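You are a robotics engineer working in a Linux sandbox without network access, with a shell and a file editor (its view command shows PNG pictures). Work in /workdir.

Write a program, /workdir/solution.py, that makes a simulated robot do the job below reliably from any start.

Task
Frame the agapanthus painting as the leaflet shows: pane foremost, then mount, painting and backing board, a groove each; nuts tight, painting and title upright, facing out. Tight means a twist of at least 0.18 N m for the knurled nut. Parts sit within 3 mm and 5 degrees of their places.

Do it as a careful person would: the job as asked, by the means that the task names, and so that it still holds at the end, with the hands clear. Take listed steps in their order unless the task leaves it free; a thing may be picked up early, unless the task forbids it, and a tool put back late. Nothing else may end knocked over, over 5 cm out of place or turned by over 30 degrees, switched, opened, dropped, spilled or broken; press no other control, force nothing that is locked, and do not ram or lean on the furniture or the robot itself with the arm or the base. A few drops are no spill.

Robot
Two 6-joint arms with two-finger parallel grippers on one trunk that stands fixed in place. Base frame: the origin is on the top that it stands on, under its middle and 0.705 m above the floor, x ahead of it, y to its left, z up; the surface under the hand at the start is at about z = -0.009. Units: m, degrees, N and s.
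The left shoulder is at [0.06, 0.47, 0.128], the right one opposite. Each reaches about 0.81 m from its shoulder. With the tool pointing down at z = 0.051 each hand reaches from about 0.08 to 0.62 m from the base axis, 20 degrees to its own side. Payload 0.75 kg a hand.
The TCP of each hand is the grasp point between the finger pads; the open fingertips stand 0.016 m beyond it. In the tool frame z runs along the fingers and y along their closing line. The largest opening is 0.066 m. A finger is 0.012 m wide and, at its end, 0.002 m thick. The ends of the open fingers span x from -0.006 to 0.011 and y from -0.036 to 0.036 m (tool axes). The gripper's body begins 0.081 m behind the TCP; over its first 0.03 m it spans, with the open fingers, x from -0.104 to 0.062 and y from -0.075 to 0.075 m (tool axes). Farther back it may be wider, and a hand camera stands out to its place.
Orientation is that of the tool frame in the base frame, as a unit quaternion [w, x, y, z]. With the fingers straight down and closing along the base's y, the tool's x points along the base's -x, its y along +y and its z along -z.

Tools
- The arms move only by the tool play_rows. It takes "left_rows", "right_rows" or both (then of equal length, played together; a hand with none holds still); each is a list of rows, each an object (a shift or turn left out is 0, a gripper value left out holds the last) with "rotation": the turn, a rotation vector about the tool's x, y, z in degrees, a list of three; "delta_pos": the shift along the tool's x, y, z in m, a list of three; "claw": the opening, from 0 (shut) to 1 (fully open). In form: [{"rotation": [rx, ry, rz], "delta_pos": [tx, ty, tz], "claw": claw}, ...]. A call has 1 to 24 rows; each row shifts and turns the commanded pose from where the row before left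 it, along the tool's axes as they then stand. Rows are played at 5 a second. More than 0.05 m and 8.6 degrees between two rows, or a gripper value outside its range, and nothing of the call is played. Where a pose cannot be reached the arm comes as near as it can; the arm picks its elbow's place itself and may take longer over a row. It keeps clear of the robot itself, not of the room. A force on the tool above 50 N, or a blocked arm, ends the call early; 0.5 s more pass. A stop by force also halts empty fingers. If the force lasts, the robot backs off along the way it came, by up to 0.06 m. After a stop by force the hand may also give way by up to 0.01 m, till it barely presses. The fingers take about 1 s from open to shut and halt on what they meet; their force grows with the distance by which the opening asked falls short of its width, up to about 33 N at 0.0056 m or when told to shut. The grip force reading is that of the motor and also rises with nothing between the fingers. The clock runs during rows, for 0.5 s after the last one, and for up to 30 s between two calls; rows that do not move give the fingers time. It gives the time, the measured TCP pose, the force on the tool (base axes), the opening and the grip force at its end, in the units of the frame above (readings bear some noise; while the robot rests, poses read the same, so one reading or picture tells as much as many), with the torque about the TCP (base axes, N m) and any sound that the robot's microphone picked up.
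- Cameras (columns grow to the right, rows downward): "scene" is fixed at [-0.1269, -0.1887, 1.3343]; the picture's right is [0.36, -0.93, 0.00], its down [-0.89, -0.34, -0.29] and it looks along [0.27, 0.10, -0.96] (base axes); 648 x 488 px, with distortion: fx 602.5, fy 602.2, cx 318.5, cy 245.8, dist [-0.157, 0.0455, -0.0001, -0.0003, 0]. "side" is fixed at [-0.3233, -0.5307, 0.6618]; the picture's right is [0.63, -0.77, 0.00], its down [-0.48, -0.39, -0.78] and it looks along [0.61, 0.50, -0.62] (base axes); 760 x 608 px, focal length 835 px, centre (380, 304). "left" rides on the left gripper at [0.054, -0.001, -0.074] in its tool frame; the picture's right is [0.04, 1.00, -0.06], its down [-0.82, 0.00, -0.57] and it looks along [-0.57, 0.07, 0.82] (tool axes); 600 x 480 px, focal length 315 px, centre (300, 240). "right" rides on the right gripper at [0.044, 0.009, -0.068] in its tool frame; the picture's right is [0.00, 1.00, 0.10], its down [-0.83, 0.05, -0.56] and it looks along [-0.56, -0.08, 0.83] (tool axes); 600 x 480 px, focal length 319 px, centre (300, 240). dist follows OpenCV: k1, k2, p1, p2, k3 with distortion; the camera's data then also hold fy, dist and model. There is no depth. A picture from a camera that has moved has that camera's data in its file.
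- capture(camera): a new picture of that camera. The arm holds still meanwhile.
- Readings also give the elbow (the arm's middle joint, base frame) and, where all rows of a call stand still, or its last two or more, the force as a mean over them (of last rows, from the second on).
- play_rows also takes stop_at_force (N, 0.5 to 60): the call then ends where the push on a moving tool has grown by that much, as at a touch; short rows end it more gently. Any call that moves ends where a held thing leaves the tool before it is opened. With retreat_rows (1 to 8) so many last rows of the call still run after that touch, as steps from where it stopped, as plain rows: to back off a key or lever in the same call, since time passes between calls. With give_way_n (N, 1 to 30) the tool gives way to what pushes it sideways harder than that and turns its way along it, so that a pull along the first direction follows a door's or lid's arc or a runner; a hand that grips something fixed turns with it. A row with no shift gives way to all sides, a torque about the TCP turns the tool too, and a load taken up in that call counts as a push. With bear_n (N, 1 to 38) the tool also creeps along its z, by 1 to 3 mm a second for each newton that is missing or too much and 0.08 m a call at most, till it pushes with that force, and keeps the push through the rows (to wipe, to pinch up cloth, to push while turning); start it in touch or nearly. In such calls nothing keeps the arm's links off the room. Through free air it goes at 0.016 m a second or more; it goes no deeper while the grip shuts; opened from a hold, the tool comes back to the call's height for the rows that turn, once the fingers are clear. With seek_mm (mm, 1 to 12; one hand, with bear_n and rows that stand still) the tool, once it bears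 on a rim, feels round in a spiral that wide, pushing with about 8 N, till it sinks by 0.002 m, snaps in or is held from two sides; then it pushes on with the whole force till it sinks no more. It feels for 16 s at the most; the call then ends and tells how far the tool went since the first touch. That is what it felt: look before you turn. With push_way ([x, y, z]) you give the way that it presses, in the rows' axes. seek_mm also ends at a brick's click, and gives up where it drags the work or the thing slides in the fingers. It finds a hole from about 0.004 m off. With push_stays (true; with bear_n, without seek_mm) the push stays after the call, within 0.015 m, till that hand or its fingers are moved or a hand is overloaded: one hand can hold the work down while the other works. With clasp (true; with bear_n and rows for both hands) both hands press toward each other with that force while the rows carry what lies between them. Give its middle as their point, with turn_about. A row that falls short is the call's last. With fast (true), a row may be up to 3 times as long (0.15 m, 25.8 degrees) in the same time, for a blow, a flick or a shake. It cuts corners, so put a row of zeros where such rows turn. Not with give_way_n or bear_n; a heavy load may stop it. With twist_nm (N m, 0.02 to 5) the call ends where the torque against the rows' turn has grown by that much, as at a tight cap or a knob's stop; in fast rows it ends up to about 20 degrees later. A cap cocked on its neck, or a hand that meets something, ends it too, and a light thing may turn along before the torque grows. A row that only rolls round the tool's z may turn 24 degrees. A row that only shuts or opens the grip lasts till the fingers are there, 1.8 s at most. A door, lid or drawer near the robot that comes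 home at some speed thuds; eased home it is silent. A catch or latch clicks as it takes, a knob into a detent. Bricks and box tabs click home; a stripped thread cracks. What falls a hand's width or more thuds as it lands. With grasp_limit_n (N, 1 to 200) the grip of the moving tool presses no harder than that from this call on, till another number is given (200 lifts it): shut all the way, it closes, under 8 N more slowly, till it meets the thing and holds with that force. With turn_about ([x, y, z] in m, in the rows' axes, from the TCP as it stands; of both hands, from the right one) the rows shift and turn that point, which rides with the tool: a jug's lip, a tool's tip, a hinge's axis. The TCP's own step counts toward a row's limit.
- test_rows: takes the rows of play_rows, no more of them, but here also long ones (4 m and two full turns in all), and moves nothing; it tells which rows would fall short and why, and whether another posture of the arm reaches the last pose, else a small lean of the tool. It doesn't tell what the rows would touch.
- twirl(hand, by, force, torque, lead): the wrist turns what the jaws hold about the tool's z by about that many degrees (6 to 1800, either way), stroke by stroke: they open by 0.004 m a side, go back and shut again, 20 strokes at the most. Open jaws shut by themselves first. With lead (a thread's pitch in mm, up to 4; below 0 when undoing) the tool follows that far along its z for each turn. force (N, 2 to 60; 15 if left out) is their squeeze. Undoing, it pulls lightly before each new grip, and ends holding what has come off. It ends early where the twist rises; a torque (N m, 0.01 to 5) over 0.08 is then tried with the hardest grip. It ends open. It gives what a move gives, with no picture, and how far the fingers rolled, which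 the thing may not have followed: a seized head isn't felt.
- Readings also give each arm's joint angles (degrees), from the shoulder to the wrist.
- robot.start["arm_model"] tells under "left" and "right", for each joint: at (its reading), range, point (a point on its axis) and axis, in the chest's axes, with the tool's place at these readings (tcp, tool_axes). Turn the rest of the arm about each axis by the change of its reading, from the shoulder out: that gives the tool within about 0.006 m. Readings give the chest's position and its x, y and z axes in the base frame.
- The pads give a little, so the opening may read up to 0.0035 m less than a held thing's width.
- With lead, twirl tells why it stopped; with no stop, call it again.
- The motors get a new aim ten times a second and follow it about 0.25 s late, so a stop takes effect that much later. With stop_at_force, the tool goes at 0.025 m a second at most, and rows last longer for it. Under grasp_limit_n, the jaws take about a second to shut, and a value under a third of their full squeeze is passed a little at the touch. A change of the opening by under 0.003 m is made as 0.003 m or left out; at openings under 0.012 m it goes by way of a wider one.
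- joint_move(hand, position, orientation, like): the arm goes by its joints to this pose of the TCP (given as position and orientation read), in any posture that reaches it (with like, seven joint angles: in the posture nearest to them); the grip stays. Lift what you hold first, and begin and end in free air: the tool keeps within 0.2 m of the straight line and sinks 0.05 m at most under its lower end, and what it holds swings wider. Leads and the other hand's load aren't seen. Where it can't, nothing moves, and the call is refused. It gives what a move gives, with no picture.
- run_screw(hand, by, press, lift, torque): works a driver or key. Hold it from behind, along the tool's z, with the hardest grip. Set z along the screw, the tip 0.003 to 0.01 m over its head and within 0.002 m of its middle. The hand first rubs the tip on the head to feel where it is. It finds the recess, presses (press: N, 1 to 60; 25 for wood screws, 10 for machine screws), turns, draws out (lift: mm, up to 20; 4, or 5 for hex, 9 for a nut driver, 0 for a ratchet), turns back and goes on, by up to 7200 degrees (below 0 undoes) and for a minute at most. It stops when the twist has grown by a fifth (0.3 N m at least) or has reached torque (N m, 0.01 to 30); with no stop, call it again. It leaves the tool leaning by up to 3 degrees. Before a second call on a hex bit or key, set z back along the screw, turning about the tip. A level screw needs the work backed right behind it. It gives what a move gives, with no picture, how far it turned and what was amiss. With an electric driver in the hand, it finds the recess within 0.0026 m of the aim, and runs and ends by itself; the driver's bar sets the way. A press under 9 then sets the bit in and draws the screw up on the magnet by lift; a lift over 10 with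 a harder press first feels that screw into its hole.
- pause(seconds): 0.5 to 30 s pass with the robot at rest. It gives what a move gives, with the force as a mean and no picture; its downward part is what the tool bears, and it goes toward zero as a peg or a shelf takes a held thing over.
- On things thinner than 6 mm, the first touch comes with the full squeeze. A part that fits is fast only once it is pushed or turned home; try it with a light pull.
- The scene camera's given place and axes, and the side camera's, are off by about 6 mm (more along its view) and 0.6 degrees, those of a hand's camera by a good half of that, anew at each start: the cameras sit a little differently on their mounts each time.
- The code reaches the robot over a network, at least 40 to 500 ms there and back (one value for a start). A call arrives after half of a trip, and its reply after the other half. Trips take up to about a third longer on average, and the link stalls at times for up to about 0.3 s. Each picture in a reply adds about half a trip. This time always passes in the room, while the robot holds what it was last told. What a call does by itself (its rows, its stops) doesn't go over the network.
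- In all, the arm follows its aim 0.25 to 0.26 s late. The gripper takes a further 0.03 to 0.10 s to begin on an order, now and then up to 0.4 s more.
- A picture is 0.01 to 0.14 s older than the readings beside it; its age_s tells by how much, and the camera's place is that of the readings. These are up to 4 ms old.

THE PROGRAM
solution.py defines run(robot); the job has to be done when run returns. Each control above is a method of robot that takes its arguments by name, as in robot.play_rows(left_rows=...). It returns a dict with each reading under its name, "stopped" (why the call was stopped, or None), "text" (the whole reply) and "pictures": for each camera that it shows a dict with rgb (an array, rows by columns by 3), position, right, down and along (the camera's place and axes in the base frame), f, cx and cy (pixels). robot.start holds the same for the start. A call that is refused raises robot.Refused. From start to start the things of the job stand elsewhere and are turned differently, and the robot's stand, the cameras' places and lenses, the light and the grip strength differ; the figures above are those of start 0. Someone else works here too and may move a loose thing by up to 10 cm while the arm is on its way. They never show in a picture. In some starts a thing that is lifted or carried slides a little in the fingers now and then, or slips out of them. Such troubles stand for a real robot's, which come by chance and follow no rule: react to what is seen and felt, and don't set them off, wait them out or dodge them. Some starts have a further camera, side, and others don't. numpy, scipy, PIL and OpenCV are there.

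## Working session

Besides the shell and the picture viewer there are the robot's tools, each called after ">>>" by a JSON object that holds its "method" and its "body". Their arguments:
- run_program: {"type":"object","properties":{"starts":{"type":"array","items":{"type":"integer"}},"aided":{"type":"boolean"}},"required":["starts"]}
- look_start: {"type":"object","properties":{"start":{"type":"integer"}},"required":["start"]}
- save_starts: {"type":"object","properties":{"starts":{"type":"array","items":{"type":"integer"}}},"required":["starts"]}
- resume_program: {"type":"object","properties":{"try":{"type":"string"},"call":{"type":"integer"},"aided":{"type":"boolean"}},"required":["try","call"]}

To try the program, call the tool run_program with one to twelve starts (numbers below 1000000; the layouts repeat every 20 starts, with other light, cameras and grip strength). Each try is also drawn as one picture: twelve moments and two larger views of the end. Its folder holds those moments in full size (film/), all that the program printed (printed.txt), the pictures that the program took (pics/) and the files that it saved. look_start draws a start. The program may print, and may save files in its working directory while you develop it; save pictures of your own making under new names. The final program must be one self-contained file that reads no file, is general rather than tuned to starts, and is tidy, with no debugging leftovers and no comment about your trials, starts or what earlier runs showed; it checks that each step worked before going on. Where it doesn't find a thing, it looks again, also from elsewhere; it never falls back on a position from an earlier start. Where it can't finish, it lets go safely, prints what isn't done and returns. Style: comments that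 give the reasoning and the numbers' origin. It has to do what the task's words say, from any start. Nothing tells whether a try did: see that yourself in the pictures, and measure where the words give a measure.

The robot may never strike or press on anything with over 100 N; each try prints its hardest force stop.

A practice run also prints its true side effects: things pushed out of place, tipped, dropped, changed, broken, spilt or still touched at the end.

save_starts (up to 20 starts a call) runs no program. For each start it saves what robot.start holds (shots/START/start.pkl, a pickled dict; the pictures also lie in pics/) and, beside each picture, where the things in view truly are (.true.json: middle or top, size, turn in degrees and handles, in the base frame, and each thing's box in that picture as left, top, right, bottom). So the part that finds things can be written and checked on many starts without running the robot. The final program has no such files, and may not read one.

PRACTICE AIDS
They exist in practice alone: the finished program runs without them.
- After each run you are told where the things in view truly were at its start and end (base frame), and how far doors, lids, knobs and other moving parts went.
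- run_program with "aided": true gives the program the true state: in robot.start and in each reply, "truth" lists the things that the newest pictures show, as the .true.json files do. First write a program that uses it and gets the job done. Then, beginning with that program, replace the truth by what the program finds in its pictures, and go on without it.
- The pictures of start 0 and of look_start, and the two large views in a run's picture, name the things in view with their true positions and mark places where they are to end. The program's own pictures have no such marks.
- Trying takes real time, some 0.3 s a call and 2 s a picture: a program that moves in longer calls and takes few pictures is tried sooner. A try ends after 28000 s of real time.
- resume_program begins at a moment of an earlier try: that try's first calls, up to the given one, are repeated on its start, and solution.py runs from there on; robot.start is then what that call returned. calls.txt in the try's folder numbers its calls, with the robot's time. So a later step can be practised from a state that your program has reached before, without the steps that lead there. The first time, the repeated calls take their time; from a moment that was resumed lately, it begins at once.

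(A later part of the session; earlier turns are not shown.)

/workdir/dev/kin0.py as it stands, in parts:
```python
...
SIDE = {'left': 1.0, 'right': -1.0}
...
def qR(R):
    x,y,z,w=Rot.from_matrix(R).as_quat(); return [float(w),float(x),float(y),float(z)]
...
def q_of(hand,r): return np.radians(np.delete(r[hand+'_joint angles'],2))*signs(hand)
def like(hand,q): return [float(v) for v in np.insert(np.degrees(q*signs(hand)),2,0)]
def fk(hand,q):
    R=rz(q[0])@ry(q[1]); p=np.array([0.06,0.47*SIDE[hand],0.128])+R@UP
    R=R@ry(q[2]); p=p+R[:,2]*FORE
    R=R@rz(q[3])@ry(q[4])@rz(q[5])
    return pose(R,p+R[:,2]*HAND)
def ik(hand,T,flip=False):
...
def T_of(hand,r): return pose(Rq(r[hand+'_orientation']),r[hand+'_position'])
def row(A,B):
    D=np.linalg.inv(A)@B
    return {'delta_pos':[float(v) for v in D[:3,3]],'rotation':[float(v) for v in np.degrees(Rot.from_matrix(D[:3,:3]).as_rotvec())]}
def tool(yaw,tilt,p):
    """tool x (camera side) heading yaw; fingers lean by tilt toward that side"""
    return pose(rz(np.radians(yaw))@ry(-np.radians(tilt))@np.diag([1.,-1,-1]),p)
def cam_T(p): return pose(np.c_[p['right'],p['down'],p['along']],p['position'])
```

```bash
cd /workdir/dev && cat > exp1.py <<'EOF'
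def run(robot):
    np.set_printoptions(precision=2,suppress=True,linewidth=200)
    log=[]
    def jm(h,T):
        q=ik(h,T)
        r=robot.joint_move(hand=h,position=[float(v) for v in T[:3,3]],orientation=qR(T[:3,:3]),like=like(h,q))
        print('jm',h,r['clock'],r['stopped'],np.degrees(q),np.degrees(q_of(h,r)-q),(np.array(r[h+'_position'])-T[:3,3])*1e3)
        return q,r
    Q={}
    for h in SIDE:
        Q[h],r=jm(h,tool(-90*SIDE[h]+40*SIDE[h]*(-1),30,[0.3,0.22*SIDE[h],0.27]))
    print(r['text'])
    def step(dq,n=1,wait=0):
        rows={}
        for h in SIDE:
            rr=[]
            for i in range(n):
                q=Q[h]+np.radians(dq)/n
                rr.append(row(fk(h,Q[h]),fk(h,q))); Q[h]=q
            rows[h+'_rows']=rr+[{}]*wait
        r=robot.play_rows(**rows)
        print(dq,n,wait,r['clock'],r['stopped'],*[np.degrees(q_of(h,r)-Q[h]) for h in SIDE],r['left_ft_force'],r['right_ft_force'])
        log.append((dict(Q),{k:v for k,v in r.items() if k!='pictures'}))
    for d in [0,0]+[0.2]*12+[-0.2]*16+[3,0,0,-3,0,0]:
        step(d)
    for d,n,w in [(3,6,0),(-3,6,0),(3,6,4),(-3,6,4),(3,20,4),(-3,20,4),(6,3,0),(0,1,0),(-6,3,0),(0,1,0)]:
        step(d,n,w)
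    pickle.dump(log,open('log.pkl','wb'))
EOF
cat kin0.py exp1.py > ../solution.py
```

```text
(no output)
```

>>> {"method": "run_program", "body": {"starts": [0,1]}}

```text
start 0: the program crashed; ended at 27 s after 33 calls; force stops 0; side effects: none; picture: runs/003_start0/film.png
truly, at the start (base frame, m): standing frame middle [0.329, 0.005, 0.072], turned -89.0 degrees; acrylic pane middle [0.265, 0.241, 0.049], turned -91.0 degrees; blue window mount middle [0.259, -0.235, 0.049], turned -91.0 degrees; agapanthus painting middle [0.354, 0.239, 0.049], turned -91.0 degrees; backing board middle [0.339, -0.237, 0.049], turned -91.0 degrees; top rail middle [0.196, 0.031, 0.0], turned -83.0 degrees; title plate middle [0.194, -0.234, 0.007], turned -91.0 degrees; knurled nut middle [0.083, 0.004, 0.0], turned 54.0 degrees; knurled nut middle [0.103, -0.188, 0.0], turned -159.0 degrees; framing leaflet middle [0.552, -0.088, 0.122], turned -100.0 degrees
truly, at the end (base frame, m): standing frame middle [0.329, 0.005, 0.072], turned -89.0 degrees; acrylic pane middle [0.265, 0.241, 0.049], turned -91.0 degrees; blue window mount middle [0.259, -0.235, 0.049], turned -91.0 degrees; agapanthus painting middle [0.354, 0.239, 0.049], turned -91.0 degrees; backing board middle [0.339, -0.237, 0.049], turned -91.0 degrees; top rail middle [0.196, 0.031, 0.0], turned -83.0 degrees; title plate middle [0.194, -0.234, 0.007], turned -91.0 degrees; knurled nut middle [0.083, 0.004, 0.0], turned 54.0 degrees; knurled nut middle [0.103, -0.188, 0.0], turned -159.0 degrees; framing leaflet middle [0.552, -0.088, 0.122], turned -100.0 degrees
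3 None [0.2  0.63 0.21 0.24 0.27 0.32] [ 0.1   0.33  0.31 -0.24  0.17 -0.02] [-1.0, 2.5, -0.2] [-4.4, -0.3, -0.4]
-0.2 1 0 17.1 None [0.2  0.83 0.41 0.24 0.27 0.32] [-0.    0.53  0.51 -0.04 -0.03  0.08] [-0.8, 1.7, -1.2] [1.9, 2.0, 1.3]
-0.2 1 0 17.8 None [0.1  1.03 0.61 0.34 0.27 0.42] [ 0.2   0.73  0.61 -0.14  0.17  0.18] [-2.8, 2.3, -3.4] [-7.1, -3.5, -4.7]
-0.2 1 0 18.6 None [0.2  1.23 0.71 0.24 0.07 0.42] [-0.    0.93  0.81 -0.04  0.37 -0.02] [0.8, 0.5, -2.1] [-3.5, -3.3, -4.8]
-0.2 1 0 19.3 None [0.2  1.43 0.41 0.24 0.27 0.32] [-0.1   1.13  0.81  0.06  0.27 -0.42] [-2.5, 1.8, -5.2] [-3.0, -0.5, -3.4]
-0.2 1 0 20.2 None [0.2  1.63 0.61 0.24 0.37 0.42] [ 0.1   1.33  0.91 -0.24  0.17 -0.12] [-0.9, 1.1, -3.3] [-3.0, -2.2, -4.9]
-0.2 1 0 21.0 None [0.   1.83 0.51 0.44 0.17 0.02] [ 0.2   1.53  1.01 -0.04  0.07  0.08] [-0.3, 0.8, -4.9] [-0.4, 0.0, -4.2]
-0.2 1 0 21.7 None [0.1  1.83 0.71 0.54 0.27 0.22] [ 0.1   1.73  0.71 -0.04  0.27 -0.12] [0.9, -1.0, -5.4] [-0.7, -0.6, -4.5]
-0.2 1 0 22.5 None [0.2  1.73 0.71 0.34 0.17 0.32] [-0.    1.93  0.81  0.16  0.17  0.08] [2.9, -0.5, -2.6] [-0.3, -0.2, -5.5]
-0.2 1 0 23.2 None [0.2  1.93 0.61 0.44 0.27 0.32] [-0.    2.13  0.91  0.16  0.17 -0.22] [1.2, -0.2, -4.5] [0.4, 0.6, -5.2]
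-0.2 1 0 24.0 None [ 0.    1.83  0.71  0.44  0.27 -0.08] [-0.    2.13  1.01  0.26  0.07 -0.12] [1.4, 0.1, -4.9] [-0.3, 0.4, -4.2]
-0.2 1 0 24.8 None [0.2  1.73 0.81 0.24 0.27 0.12] [ 0.1   2.23  0.51 -0.14  0.27 -0.02] [0.9, 0.9, -5.4] [3.1, 1.7, -3.8]
-0.2 1 0 25.5 None [0.2  1.93 0.51 0.34 0.37 0.22] [ 0.2   1.93  0.71 -0.04 -0.03  0.08] [2.9, -0.7, -3.3] [2.8, 2.5, -2.4]
-0.2 1 0 26.3 None [0.1  2.03 0.31 0.44 0.47 0.12] [-0.    2.13  0.71  0.06  0.07 -0.02] [1.2, 0.8, -4.6] [0.1, -0.1, -6.1]
-0.2 1 0 27.0 None [0.2  1.83 0.41 0.34 0.27 0.12] [-0.    2.03  0.81  0.16  0.27 -0.22] [2.6, 0.9, -2.7] [0.3, 0.7, -5.0]
Traceback (most recent call last):
  File "solution.py", line 65, in run
    step(d)
    ~~~~^^^
  File "solution.py", line 61, in step
    r=robot.play_rows(**rows)
Refused: row 1 steps farther than a row can; nothing moved

start 1: the program crashed; ended at 34 s after 33 calls; force stops 0; side effects: none; picture: runs/003_start1/film.png
truly, at the start (base frame, m): standing frame middle [0.402, 0.023, 0.085], turned -90.0 degrees; acrylic pane middle [0.377, 0.239, 0.059], turned -97.0 degrees; blue window mount middle [0.325, -0.221, 0.059], turned -97.0 degrees; agapanthus painting middle [0.469, 0.228, 0.059], turned -97.0 degrees; backing board middle [0.408, -0.231, 0.059], turned -97.0 degrees; top rail middle [0.248, 0.023, 0.006], turned -22.0 degrees; title plate middle [0.247, -0.212, 0.013], turned -97.0 degrees; knurled nut middle [0.501, 0.323, 0.006], turned 174.0 degrees; knurled nut middle [0.505, -0.078, 0.006], turned 153.0 degrees; framing leaflet middle [0.693, 0.052, 0.132], turned -101.0 degrees
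truly, at the end (base frame, m): standing frame middle [0.402, 0.023, 0.085], turned -90.0 degrees; acrylic pane middle [0.377, 0.239, 0.059], turned -97.0 degrees; blue window mount middle [0.325, -0.221, 0.059], turned -97.0 degrees; agapanthus painting middle [0.469, 0.228, 0.059], turned -97.0 degrees; backing board middle [0.408, -0.231, 0.059], turned -97.0 degrees; top rail middle [0.248, 0.023, 0.006], turned -22.0 degrees; title plate middle [0.247, -0.212, 0.013], turned -97.0 degrees; knurled nut middle [0.501, 0.323, 0.006], turned 174.0 degrees; knurled nut middle [0.505, -0.078, 0.006], turned 153.0 degrees
.3, 0.1] [0.8, 1.0, 3.3]
-0.2 1 0 19.4 None [0.2  0.33 0.41 0.34 0.07 0.32] [ 0.1   0.53  0.21  0.06  0.27 -0.12] [-1.7, 1.0, -0.7] [-1.1, 0.1, 0.9]
-0.2 1 0 20.4 None [0.2  0.53 0.61 0.44 0.27 0.22] [0.1  0.73 0.41 0.06 0.17 0.08] [-6.2, 4.4, -4.2] [-0.7, 0.2, -0.1]
-0.2 1 0 21.4 None [0.1  0.73 0.81 0.34 0.27 0.42] [ 0.1   0.93  0.61 -0.04  0.37 -0.12] [-4.6, 3.1, -3.6] [-2.7, -2.0, -3.3]
-0.2 1 0 22.4 None [0.3  0.93 0.71 0.14 0.37 0.22] [0.2  1.13 0.71 0.16 0.47 0.08] [-4.5, 3.4, -4.5] [-4.3, -2.8, -5.0]
-0.2 1 0 23.4 None [0.2  1.13 0.81 0.24 0.47 0.42] [ 0.1   1.33  0.81 -0.04  0.17  0.18] [-4.1, 3.2, -4.0] [0.9, 0.5, -2.2]
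-0.2 1 0 24.4 None [0.3  1.33 0.91 0.14 0.17 0.22] [ 0.1   1.53  1.01 -0.04  0.37  0.08] [-0.6, 1.8, -4.3] [-2.4, 0.4, -4.5]
-0.2 1 0 25.4 None [0.3  1.53 0.61 0.24 0.37 0.32] [ 0.1   1.73  1.01 -0.04 -0.03  0.08] [-1.3, 2.2, -3.8] [0.8, 0.5, -5.5]
-0.2 1 0 26.3 None [0.3  1.73 0.61 0.24 0.47 0.42] [ 0.1   1.83  1.01 -0.04  0.07 -0.02] [0.8, 0.6, -3.6] [0.6, 1.0, -5.7]
-0.2 1 0 27.3 None [0.3  1.93 0.71 0.34 0.27 0.02] [ 0.2   1.93  0.81 -0.04  0.07  0.18] [2.7, -0.9, -2.2] [0.9, 0.9, -5.1]
-0.2 1 0 28.2 None [0.2  1.93 0.81 0.54 0.17 0.12] [0.1  2.03 0.71 0.06 0.17 0.08] [1.1, 0.3, -5.0] [-0.5, 0.1, -5.4]
-0.2 1 0 29.2 None [0.3  1.83 0.81 0.34 0.17 0.22] [-0.    2.03  0.91  0.06  0.37 -0.22] [2.5, -1.0, -2.3] [1.0, 0.1, -4.6]
-0.2 1 0 30.2 None [0.2  1.93 0.81 0.14 0.17 0.22] [-0.1   2.03  0.91  0.16  0.37 -0.02] [1.8, -0.7, -4.1] [0.2, 0.9, -4.7]
-0.2 1 0 31.2 None [0.2  2.13 0.51 0.34 0.37 0.22] [-0.    2.03  0.81 -0.04  0.27 -0.12] [1.5, -0.1, -5.0] [1.2, 1.0, -4.7]
-0.2 1 0 32.1 None [0.4  2.13 0.61 0.14 0.47 0.42] [0.1  1.93 0.91 0.06 0.17 0.08] [0.9, 0.7, -4.4] [-0.1, 1.0, -5.0]
-0.2 1 0 33.1 None [0.3  2.23 0.31 0.34 0.67 0.22] [-0.1   1.93  0.91  0.16  0.27 -0.12] [2.1, 1.4, -4.2] [1.4, 1.9, -3.5]
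Traceback (most recent call last):
  File "solution.py", line 65, in run
    step(d)
    ~~~~^^^
  File "solution.py", line 61, in step
    r=robot.play_rows(**rows)
Refused: row 1 steps farther than a row can; nothing moved
```

```bash
cd /workdir; ls runs; cat runs/003_start0/printed.txt | cut -c1-200; tail -18 runs/*_start1/printed.txt
```

```text
002_start0
003_start0
003_start1
jm left 2.2 None [-29.7   -1.73  89.19 -29.74  97.33 -82.32] [-0.3   1.73 -0.09  0.54  0.17  0.02] [  3.3  -1.6 -10.4]
jm right 4.0 None [29.7  -1.73 89.19 29.74 97.33 82.32] [-0.3  -0.07  0.81 -0.34  0.27 -0.72] [-1.1 -3.9 -4.5]
clock: 4.0
left_position: [0.3032, 0.2185, 0.2595]
left_orientation: [-0.24, -0.41, 0.875, -0.094]
left_ft_force: [9.6, -6.0, 4.1]
left_moment: [0.17, 0.11, -0.13]
left_gripper_width: 0.066
left_grip_force: 0.0
left_joint angles: [29.9, 0.0, 0.0, 89.1, 29.3, 97.5, 82.3]
left_elbow: [0.1121, 0.44, 0.4278]
right_position: [0.2989, -0.2239, 0.2655]
right_orientation: [-0.236, 0.407, 0.876, 0.102]
right_ft_force: [-8.0, -5.7, -4.4]
right_moment: [-0.15, 0.16, 0.14]
right_gripper_width: 0.066
right_grip_force: 0.2
right_joint angles: [29.4, -1.8, 0.0, 90.0, 29.4, 97.6, 81.6]
right_elbow: [0.1041, -0.4447, 0.4299]
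chest position: [-0.0, -0.0001, 0.128]
chest axes: [[1.0, 0.0, 0.0], [0.0, 1.0, 0.0], [0.0, 0.0, 1.0]]
0 1 0 4.7 None [-0.2   1.73 -0.09  0.44  0.17  0.02] [-0.    0.03  0.71 -0.34  0.17 -0.22] [9.5, -5.2, 4.8] [-8.5, -6.1, -5.4]
0 1 0 5.5 None [-0.2   1.73 -0.09  0.44  0.17  0.02] [-0.    0.03  0.71 -0.34  0.17 -0.22] [8.4, -5.2, 4.1] [-8.0, -5.9, -5.3]
0.2 1 0 6.3 None [-0.1   1.53  0.21  0.14 -0.33  0.12] [-0.2   0.03  0.51 -0.34 -0.13 -0.22] [7.5, -6.1, 3.6] [-4.4, -3.5, -2.3]
0.2 1 0 7.1 None [-0.1   1.33  0.31 -0.06 -0.33  0.02] [-0.3   0.03  0.31 -0.24 -0.33 -0.22] [5.9, -3.1, 2.3] [-2.8, -1.5, 0.0]
0.2 1 0 7.8 None [ 0.1   1.13  0.51 -0.16 -0.43  0.12] [-0.4  -0.17  0.31 -0.14 -0.43 -0.42] [6.3, -4.7, 4.7] [1.7, 0.0, 3.9]
0.2 1 0 8.6 None [ 0.1   0.93  0.41  0.04 -0.03  0.22] [-0.1   0.03  0.11 -0.34 -0.33 -0.42] [0.0, -0.3, -2.1] [0.3, -0.4, 2.6]
0.2 1 0 9.4 None [ 0.1   0.73  0.21  0.04 -0.13  0.22] [-0.2  -0.07  0.01 -0.14 -0.23 -0.42] [0.4, -2.2, 2.0] [2.3, 0.6, 3.9]
0.2 1 0 10.1 None [ 0.1   0.53  0.01 -0.06 -0.13  0.12] [-0.2  -0.17  0.01 -0.34 -0.23 -0.02] [1.7, -2.6, 3.1] [1.1, -0.2, 4.3]
0.2 1 0 10.9 None [ 0.    0.33  0.01 -0.16 -0.33 -0.08] [-0.3  -0.07 -0.09 -0.24 -0.13 -0.22] [1.8, -1.3, 3.9] [1.7, -0.8, 4.1]
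0.2 1 0 11.7 None [ 0.    0.13 -0.09  0.14 -0.13  0.22] [-0.1   0.03 -0.19 -0.44 -0.03 -0.22] [0.0, -0.6, 3.2] [0.9, 0.3, 3.3]
0.2 1 0 12.5 None [ 0.    0.03  0.11 -0.06 -0.13  0.12] [-0.2  -0.07  0.01 -0.44  0.07  0.08] [1.0, -1.0, 3.8] [-1.0, -1.4, 1.6]
0.2 1 0 13.3 None [-0.1   0.03  0.01  0.14 -0.33  0.02] [-0.   -0.17  0.11 -0.34 -0.13 -0.12] [0.4, 0.0, 2.4] [1.1, 1.6, 5.5]
0.2 1 0 14.0 None [ 0.    0.03 -0.19 -0.06 -0.13 -0.18] [-0.1  -0.27  0.11 -0.34 -0.23  0.08] [0.7, -1.0, 3.4] [1.7, 0.3, 3.5]
0.2 1 0 14.8 None [ 0.1   0.23 -0.19 -0.06  0.07  0.12] [-0.2  -0.07 -0.09 -0.24 -0.23 -0.12] [0.0, -0.6, 1.8] [0.8, 0.1, 3.1]
-0.2 1 0 15.6 None [0.3  0.43 0.01 0.14 0.27 0.32] [-0.    0.13  0.11 -0.04 -0.03  0.08] [-2.1, 1.6, 1.4] [-2.9, -1.3, 1.3]
-0.2 1 0 16.3 None [0.2  0.63 0.21 0.24 0.27 0.32] [ 0.1   0.33  0.31 -0.24  0.17 -0.02] [-1.0, 2.5, -0.2] [-4.4, -0.3, -0.4]
-0.2 1 0 17.1 None [0.2  0.83 0.41 0.24 0.27 0.32] [-0.    0.53  0.51 -0.04 -0.03  0.08] [-0.8, 1.7, -1.2] [1.9, 2.0, 1.3]
-0.2 1 0 17.8 None [0.1  1.03 0.61 0.34 0.27 0.42] [ 0.2   0.73  0.61 -0.14  0.17  0.18] [-2.8, 2.3, -3.4] [-7.1, -3.5, -4.7]
-0.2 1 0 18.6 None [0.2  1.23 0.71 0.24 0.07 0.42] [-0.    0.93  0.81 -0.04  0.37 -0.02] [0.8, 0.5, -2.1] [-3.5, -3.3, -4.8]
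-0.2 1 0 19.3 None [0.2  1.43 0.41 0.24 0.27 0.32] [-0.1   1.13  0.81  0.06  0.27 -0.42] [-2.5, 1.8, -5.2] [-3.0, -0.5, -3.4]
-0.2 1 0 20.2 None [0.2  1.63 0.61 0.24 0.37 0.42] [ 0.1   1.33  0.91 -0.24  0.17 -0.12] [-0.9, 1.1, -3.3] [-3.0, -2.2, -4.9]
-0.2 1 0 21.0 None [0.   1.83 0.51 0.44 0.17 0.02] [ 0.2   1.53  1.01 -0.04  0.07  0.08] [-0.3, 0.8, -4.9] [-0.4, 0.0, -4.2]
-0.2 1 0 21.7 None [0.1  1.83 0.71 0.54 0.27 0.22] [ 0.1   1.73  0.71 -0.04  0.27 -0.12] [0.9, -1.0, -5.4] [-0.7, -0.6, -4.5]
-0.2 1 0 22.5 None [0.2  1.73 0.71 0.34 0.17 0.32] [-0.    1.93  0.81  0.16  0.17  0.08] [2.9, -0.5, -2.6] [-0.3, -0.2, -5.5]
-0.2 1 0 23.2 None [0.2  1.93 0.61 0.44 0.27 0.32] [-0.    2.13  0.91  0.16  0.17 -0.22] [1.2, -0.2, -4.5] [0.4, 0.6, -5.2]
-0.2 1 0 24.0 None [ 0.    1.83  0.71  0.44  0.27 -0.08] [-0.    2.13  1.01  0.26  0.07 -0.12] [1.4, 0.1, -4.9] [-0.3, 0.4, -4.2]
-0.2 1 0 24.8 None [0.2  1.73 0.81 0.24 0.27 0.12] [ 0.1   2.23  0.51 -0.14  0.27 -0.02] [0.9, 0.9, -5.4] [3.1, 1.7, -3.8]
-0.2 1 0 25.5 None [0.2  1.93 0.51 0.34 0.37 0.22] [ 0.2   1.93  0.71 -0.04 -0.03  0.08] [2.9, -0.7, -3.3] [2.8, 2.5, -2.4]
-0.2 1 0 26.3 None [0.1  2.03 0.31 0.44 0.47 0.12] [-0.    2.13  0.71  0.06  0.07 -0.02] [1.2, 0.8, -4.6] [0.1, -0.1, -6.1]
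-0.2 1 0 27.0 None [0.2  1.83 0.41 0.34 0.27 0.12] [-0.    2.03  0.81  0.16  0.27 -0.22] [2.6, 0.9, -2.7] [0.3, 0.7, -5.0]
Traceback (most recent call last):
  File "solution.py", line 65, in run
    step(d)
    ~~~~^^^
  File "solution.py", line 61, in step
    r=robot.play_rows(**rows)
Refused: row 1 steps farther than a row can; nothing moved
-0.2 1 0 32.1 None [0.4  2.13 0.61 0.14 0.47 0.42] [0.1  1.93 0.91 0.06 0.17 0.08] [0.9, 0.7, -4.4] [-0.1, 1.0, -5.0]
-0.2 1 0 33.1 None [0.3  2.23 0.31 0.34 0.67 0.22] [-0.1   1.93  0.91  0.16  0.27 -0.12] [2.1, 1.4, -4.2] [1.4, 1.9, -3.5]
Traceback (most recent call last):
  File "solution.py", line 65, in run
    step(d)
    ~~~~^^^
  File "solution.py", line 61, in step
    r=robot.play_rows(**rows)
Refused: row 1 steps farther than a row can; nothing moved
```

```bash
cd /workdir/dev && cat > exp2.py <<'EOF'
def run(robot):
    np.set_printoptions(precision=2,suppress=True,linewidth=200)
    st=robot.start
    C={h:np.linalg.inv(T_of(h,st))@cam_T(st['pictures'][h]) for h in SIDE}
    log=[]
    def jm(h,T):
        q=ik(h,T)
        if q is None: print('no ik'); return
        try: r=robot.joint_move(hand=h,position=[float(v) for v in T[:3,3]],orientation=qR(T[:3,:3]),like=like(h,q))
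        except robot.Refused as e: print('refused',e,np.degrees(q)); return
        print('jm',h,r['clock'],r['stopped'],T[:3,3],np.degrees(q),np.degrees(q_of(h,r)-q))
        return r
    def view(h,target,yaw,tilt,dist,name):
        T=tool(yaw,tilt,[0,0,0]); c=T@C[h]
        T[:3,3]=np.array(target)-dist*c[:3,2]-c[:3,3]
        r=jm(h,T)
        if r is None: return
        robot.pause(seconds=0.5)
        p=robot.capture(camera=h)['pictures'][h]
        log.append((name,h,{k:v for k,v in r.items()},p))
    view('left',[0.329,0.005,0.12],-90,35,0.22,'top')
    view('left',[0.335,0.08,0.125],-90,35,0.15,'postL')
    view('left',[0.335,-0.07,0.125],-90,35,0.15,'postR')
    view('left',[0.335,-0.07,0.115],-90,70,0.13,'postR_in')
    view('left',[0.329,0.005,0.12],-90,35,0.25,'top2')
    view('left',[0.329,0.005,0.07],180,0,0.25,'front')
    view('left',[0.329,0.005,0.07],180,-30,0.2,'front2')
    view('left',[0.329,0.005,0.07],180,35,0.25,'top3')
    view('left',[0.52,-0.04,0.17],170,-25,0.25,'leaf')
    view('left',[0.31,0.24,0.05],180,0,0.25,'rackL')
    view('left',[0.265,0.24,0.1],-90,35,0.17,'pane')
    view('left',[0.354,0.24,0.1],-90,35,0.17,'paint')
    view('left',[0.196,0.031,0.0],-83,35,0.18,'rail')
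    jm('left',tool(180,0,[0.3,0.45,0.28]))
    view('right',[0.52,-0.16,0.17],180,-25,0.2,'leaf2')
    view('right',[0.3,-0.235,0.05],180,0,0.25,'rackR')
    view('right',[0.259,-0.235,0.1],90,35,0.17,'mount')
    view('right',[0.194,-0.234,0.02],90,35,0.17,'title')
    view('right',[0.194,-0.234,0.01],180,0,0.15,'title2')
    view('right',[0.103,-0.188,0.0],180,0,0.14,'nut')
    view('right',[0.103,-0.188,0.0],180,35,0.13,'nut2')
    jm('right',tool(180,0,[0.3,-0.45,0.28]))
    log.append(('scene','scene',None,robot.capture(camera='scene')['pictures']['scene']))
    pickle.dump(log,open('log.pkl','wb'))
EOF
cat kin0.py exp2.py > ../solution.py
```

```text
(no output)
```

>>> {"method": "run_program", "body": {"starts": [0]}}

```text
start 0: the program ran to its end; ended at 52 s after 57 calls; force stops 3, the hardest at 90 N; side effects: frame mount is still touched; picture: runs/004_start0/film.png
truly, at the start (base frame, m): standing frame middle [0.329, 0.005, 0.072], turned -89.0 degrees; acrylic pane middle [0.265, 0.241, 0.049], turned -91.0 degrees; blue window mount middle [0.259, -0.235, 0.049], turned -91.0 degrees; agapanthus painting middle [0.354, 0.239, 0.049], turned -91.0 degrees; backing board middle [0.339, -0.237, 0.049], turned -91.0 degrees; top rail middle [0.196, 0.031, 0.0], turned -83.0 degrees; title plate middle [0.194, -0.234, 0.007], turned -91.0 degrees; knurled nut middle [0.083, 0.004, 0.0], turned 54.0 degrees; knurled nut middle [0.103, -0.188, 0.0], turned -159.0 degrees; framing leaflet middle [0.552, -0.088, 0.122], turned -100.0 degrees
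truly, at the end (base frame, m): standing frame middle [0.328, 0.001, 0.072], turned -87.0 degrees; acrylic pane middle [0.265, 0.241, 0.049], turned -91.0 degrees; blue window mount middle [0.26, -0.235, 0.049], turned -91.0 degrees; agapanthus painting middle [0.354, 0.239, 0.049], turned -91.0 degrees; backing board middle [0.339, -0.237, 0.049], turned -91.0 degrees; top rail middle [0.196, 0.031, 0.0], turned -83.0 degrees; title plate middle [0.194, -0.234, 0.007], turned -91.0 degrees; knurled nut middle [0.083, 0.004, 0.0], turned 54.0 degrees; knurled nut middle [0.103, -0.188, 0.0], turned -159.0 degrees
ft 10.5 stopped (left hand): the force on the tool passed its limit at 50 N (the readings are from after the stop); the commanded pose is now the measured one [ 0.34 -0.05  0.15] [-49.29  25.26  97.03 -98.48  38.3  -62.84] [-0.31 -3.46 -3.23 -0.32  0.9   0.54]
jm left 13.8 None [0.35 0.01 0.28] [ -50.55   19.37   61.11  -22.47   72.46 -138.91] [ 0.15  2.33  0.69 -0.03 -0.16  0.41]
jm left 16.6 None [ 0.24 -0.01  0.2 ] [-69.53  35.22  43.09   0.   101.69 -69.53] [ 0.23  0.18  1.01 -0.4  -0.39 -0.17]
jm left 19.2 None [ 0.23 -0.01  0.12] [-81.41  28.17  76.26  31.08  73.25 -89.96] [ 0.21  2.53 -0.06 -0.58  0.05  0.36]
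no ik
no ik
jm left 21.8 None [0.22 0.22 0.18] [-56.96 -11.1  111.53   0.    79.57 -56.96] [-0.34  1.8  -0.33  0.4  -0.17 -0.34]
jm left 24.4 None [0.28 0.24 0.18] [ -27.78  -18.91  126.37  -35.9    59.95 -102.82] [-0.32  1.21  0.03  0.5   0.05  0.42]
jm left 26.6 None [0.37 0.24 0.18] [-20.48  -3.62 111.09 -36.69  64.06 -96.46] [-0.22 -0.08  1.01  0.29 -0.26 -0.04]
jm left 29.4 stopped (left hand): the force on the tool passed its limit at 90 N (the readings are from after the stop); the commanded pose is now the measured one [0.21 0.03 0.09] [ -67.36    7.79  115.83  -22.34   24.01 -146.5 ] [16.96 -2.99 -1.23 -4.56 13.99 16.1 ]
jm left 32.8 None [0.3  0.45 0.28] [ -4.76 -21.56 101.81   0.    99.75  -4.76] [-0.24  1.36  0.69 -0.1  -0.15 -0.14]
jm right 34.4 None [ 0.42 -0.15  0.23] [ 49.1   11.55  78.29 -19.4   74.09  51.81] [-0.2   0.05  1.01  0.4   0.41 -0.51]
jm right 37.0 None [ 0.21 -0.22  0.19] [ 59.37 -13.37 112.08   0.    81.29  59.37] [-0.17  1.67 -0.28 -0.2  -0.19 -0.07]
jm right 39.5 None [ 0.26 -0.24  0.19] [ 30.6  -21.44 126.38  34.58  60.44 107.05] [ 0.3   1.34 -0.08 -0.58  0.16 -0.45]
jm right 41.8 None [ 0.2  -0.23  0.11] [ 41.27 -25.37 146.02  40.1   42.01 104.94] [-0.17  1.47 -0.42 -0.5   0.49  0.06]
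jm right 44.5 None [ 0.16 -0.23  0.07] [ 68.24  -9.73 133.81   0.    55.92  68.24] [-0.24 -0.07  0.89  0.3  -0.32  0.06]
jm right 46.8 None [ 0.07 -0.19  0.05] [ 88.05  -2.61 130.2    0.    52.41  88.05] [-0.25 -0.09  0.8   0.    0.19 -0.35]
jm right 49.3 None [ 0.1  -0.19  0.05] [ 60.88   8.55 124.3   32.37  69.37  43.19] [ 0.62 -0.15  0.7  -0.47 -0.27  0.21]
jm right 51.6 stopped (right hand): the force on the tool passed its limit at 50 N (the readings are from after the stop); the commanded pose is now the measured one [ 0.3  -0.45  0.28] [  4.76 -21.56 101.81   0.    99.75   4.76] [ 55.34  29.86  22.59  31.   -24.75  34.14]
```

```bash
cd /workdir; ls runs/004_start0 runs/004_start0/pics | head -20; python3 -c "
import pickle,cv2,numpy as np
L=pickle.load(open('runs/004_start0/log.pkl','rb'))
ims=[]
for n,h,r,p in L[:-1]:
    im=p['rgb'][:,:,::-1].copy(); cv2.putText(im,n,(5,20),0,0.7,(0,0,255),2); ims.append(im)
while len(ims)%9: ims.append(ims[0]*0)
for k in range(len(ims)//9):
    cv2.imwrite(f'v/a{k}.png',np.vstack([np.hstack(ims[k*9+i*3:k*9+i*3+3]) for i in range(3)]))
print(len(L))
"
```

```text
runs/004_start0:
calls.txt
film
film.png
log.pkl
pics
printed.txt
solution.py

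runs/004_start0/pics:
000_left.json
000_left.png
000_right.json
000_right.png
000_scene.json
000_scene.png
000_side.json
000_side.png
003_left.json
003_left.png
19
```

View /workdir/v/a0.png

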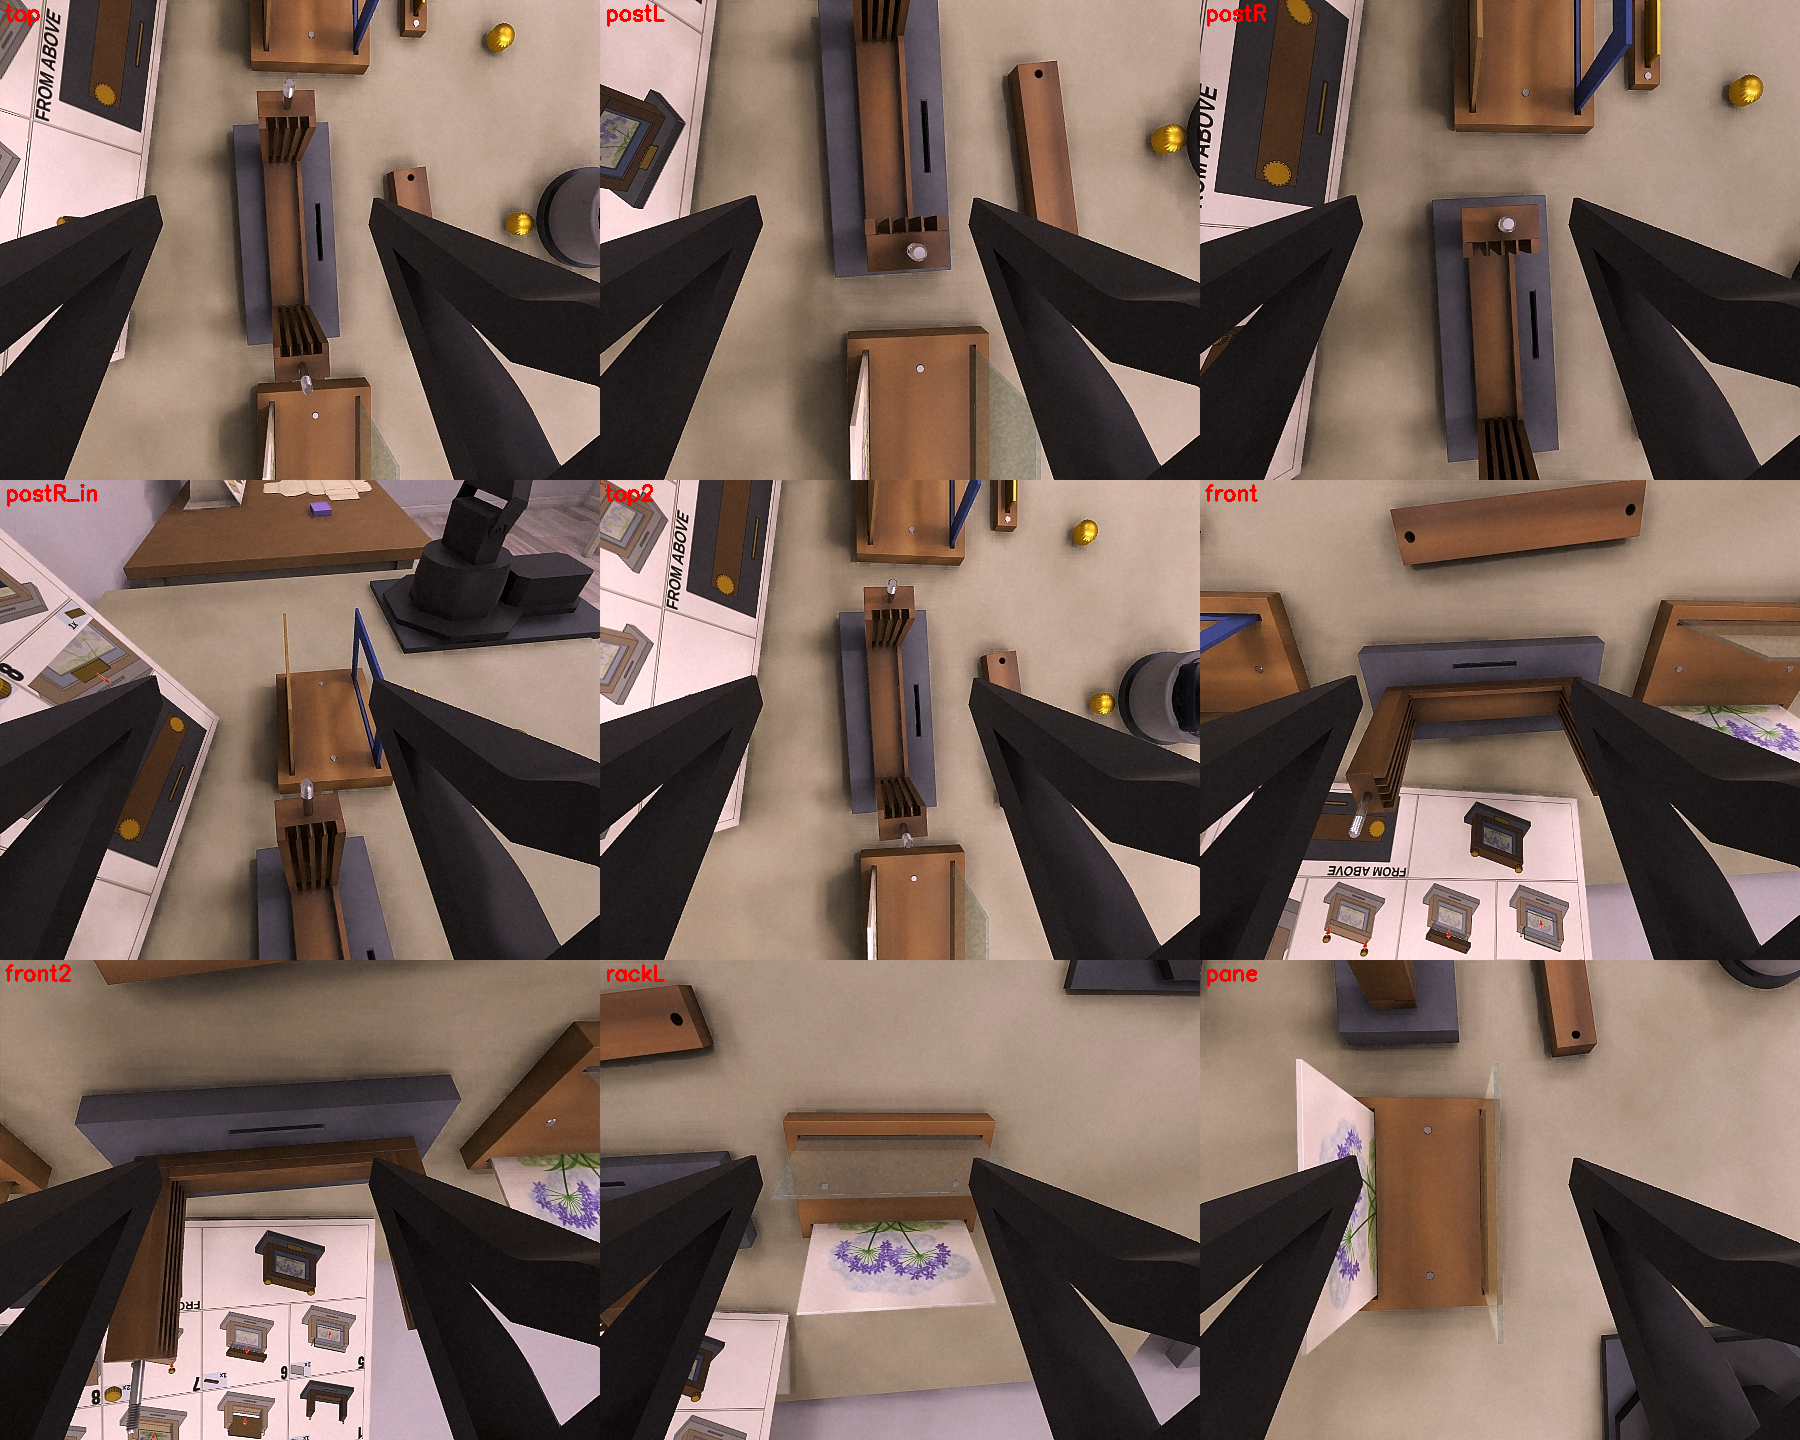

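View /workdir/v/a1.png

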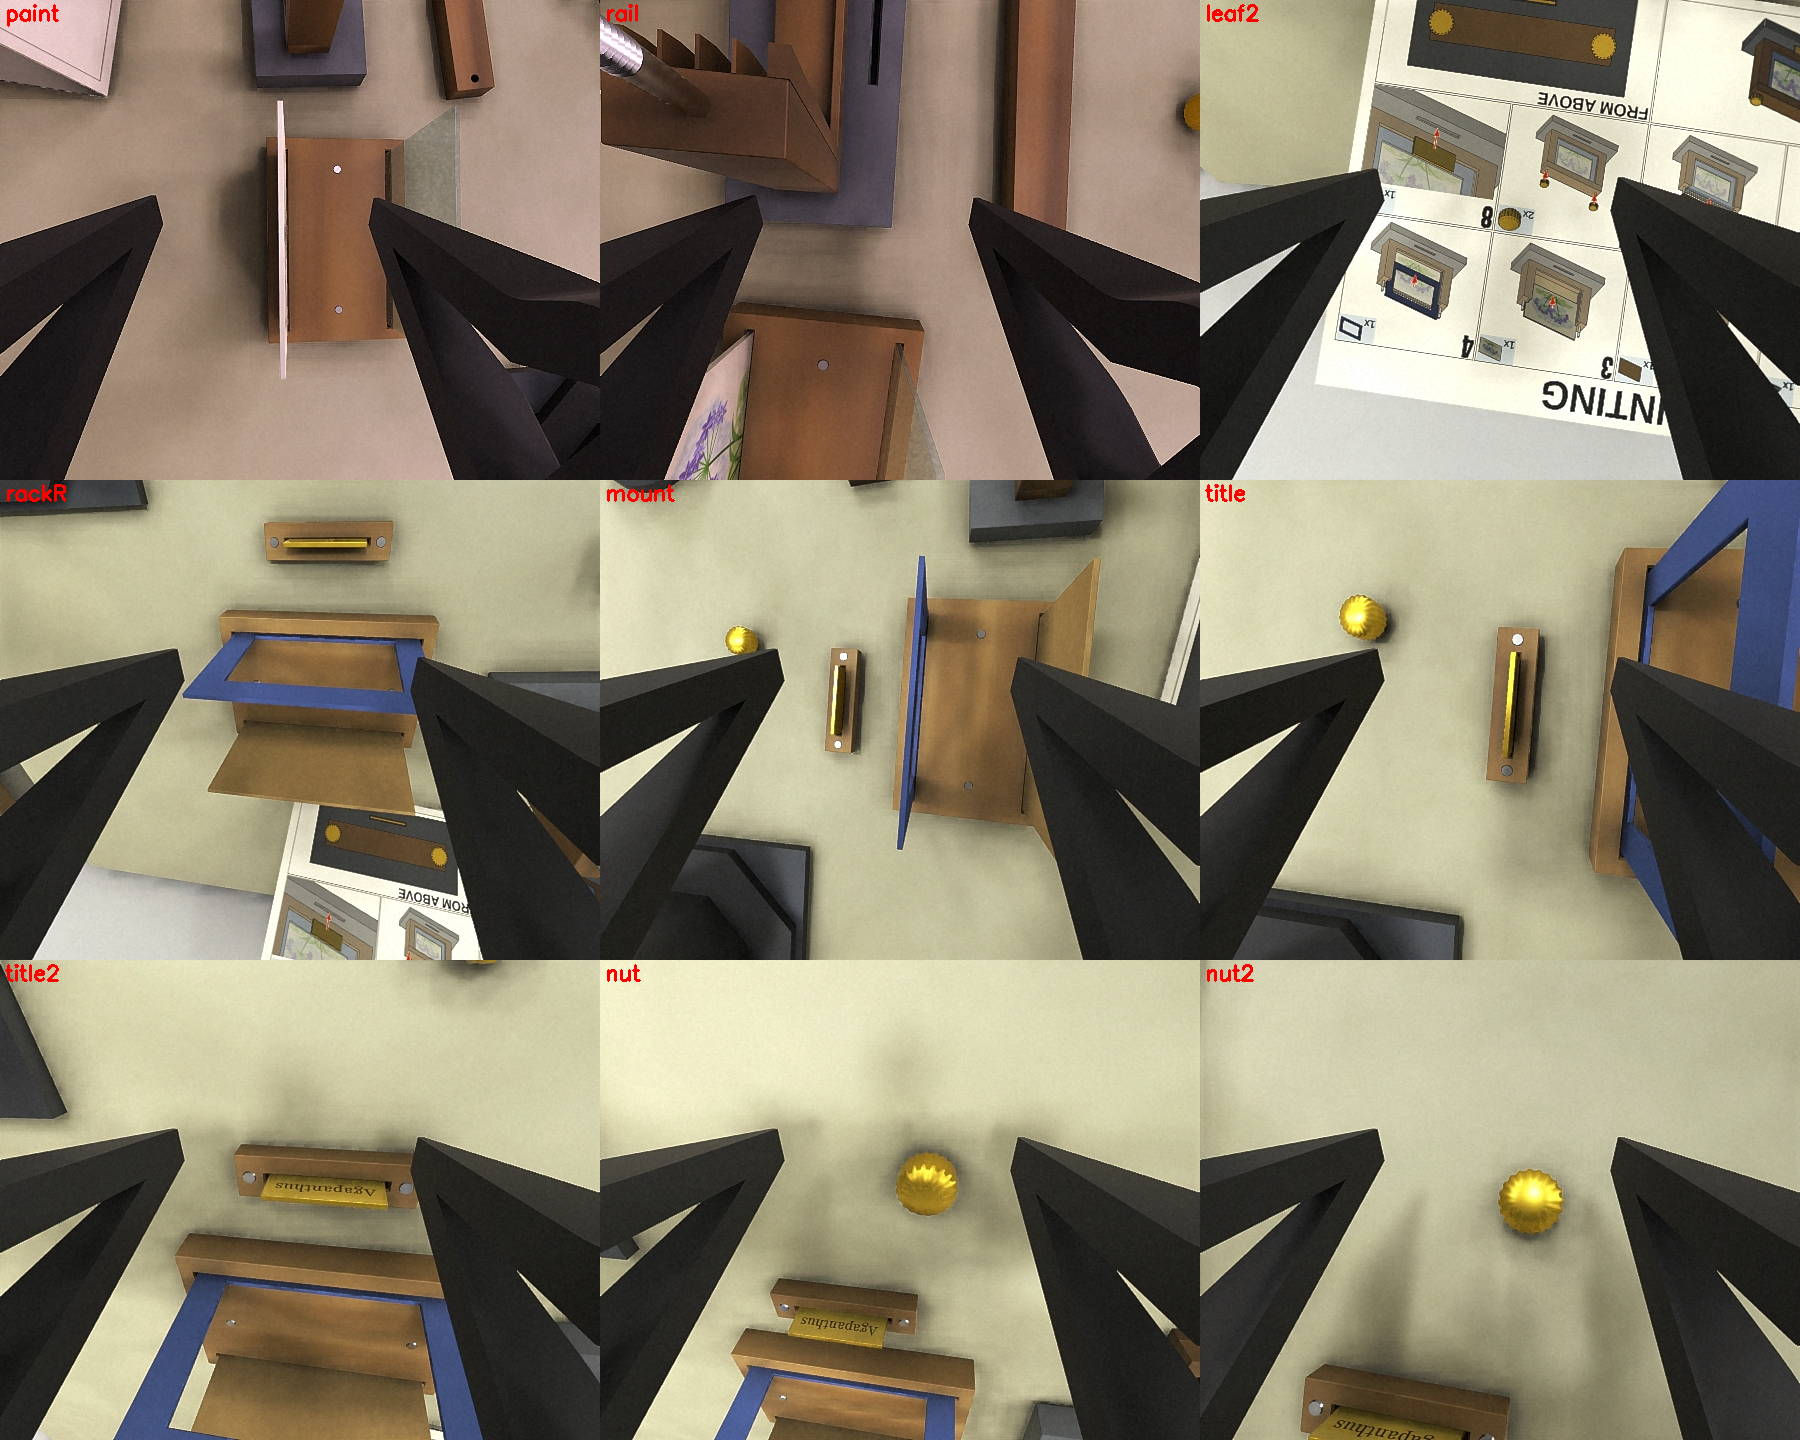

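```bash
cd /workdir && python3 -c "
import pickle,cv2,numpy as np
L={n:p for n,h,r,p in pickle.load(open('runs/004_start0/log.pkl','rb'))}
def crop(n,x,y,w=110,k=5):
    im=L[n]['rgb'][y-w//2:y+w//2,x-w//2:x+w//2,::-1]
    im=(255*(im/255.)**0.65).astype(np.uint8)
    return cv2.resize(im,None,fx=k,fy=k,interpolation=cv2.INTER_CUBIC)
a=[crop('postR',300,235),crop('postL',305,240),crop('postR_in',310,345),crop('front',175,310),crop('front2',145,420),crop('top',287,120)]
cv2.imwrite('v/b.png',np.vstack([np.hstack(a[:3]),np.hstack(a[3:])]))
"
```

```text
(no output)
```

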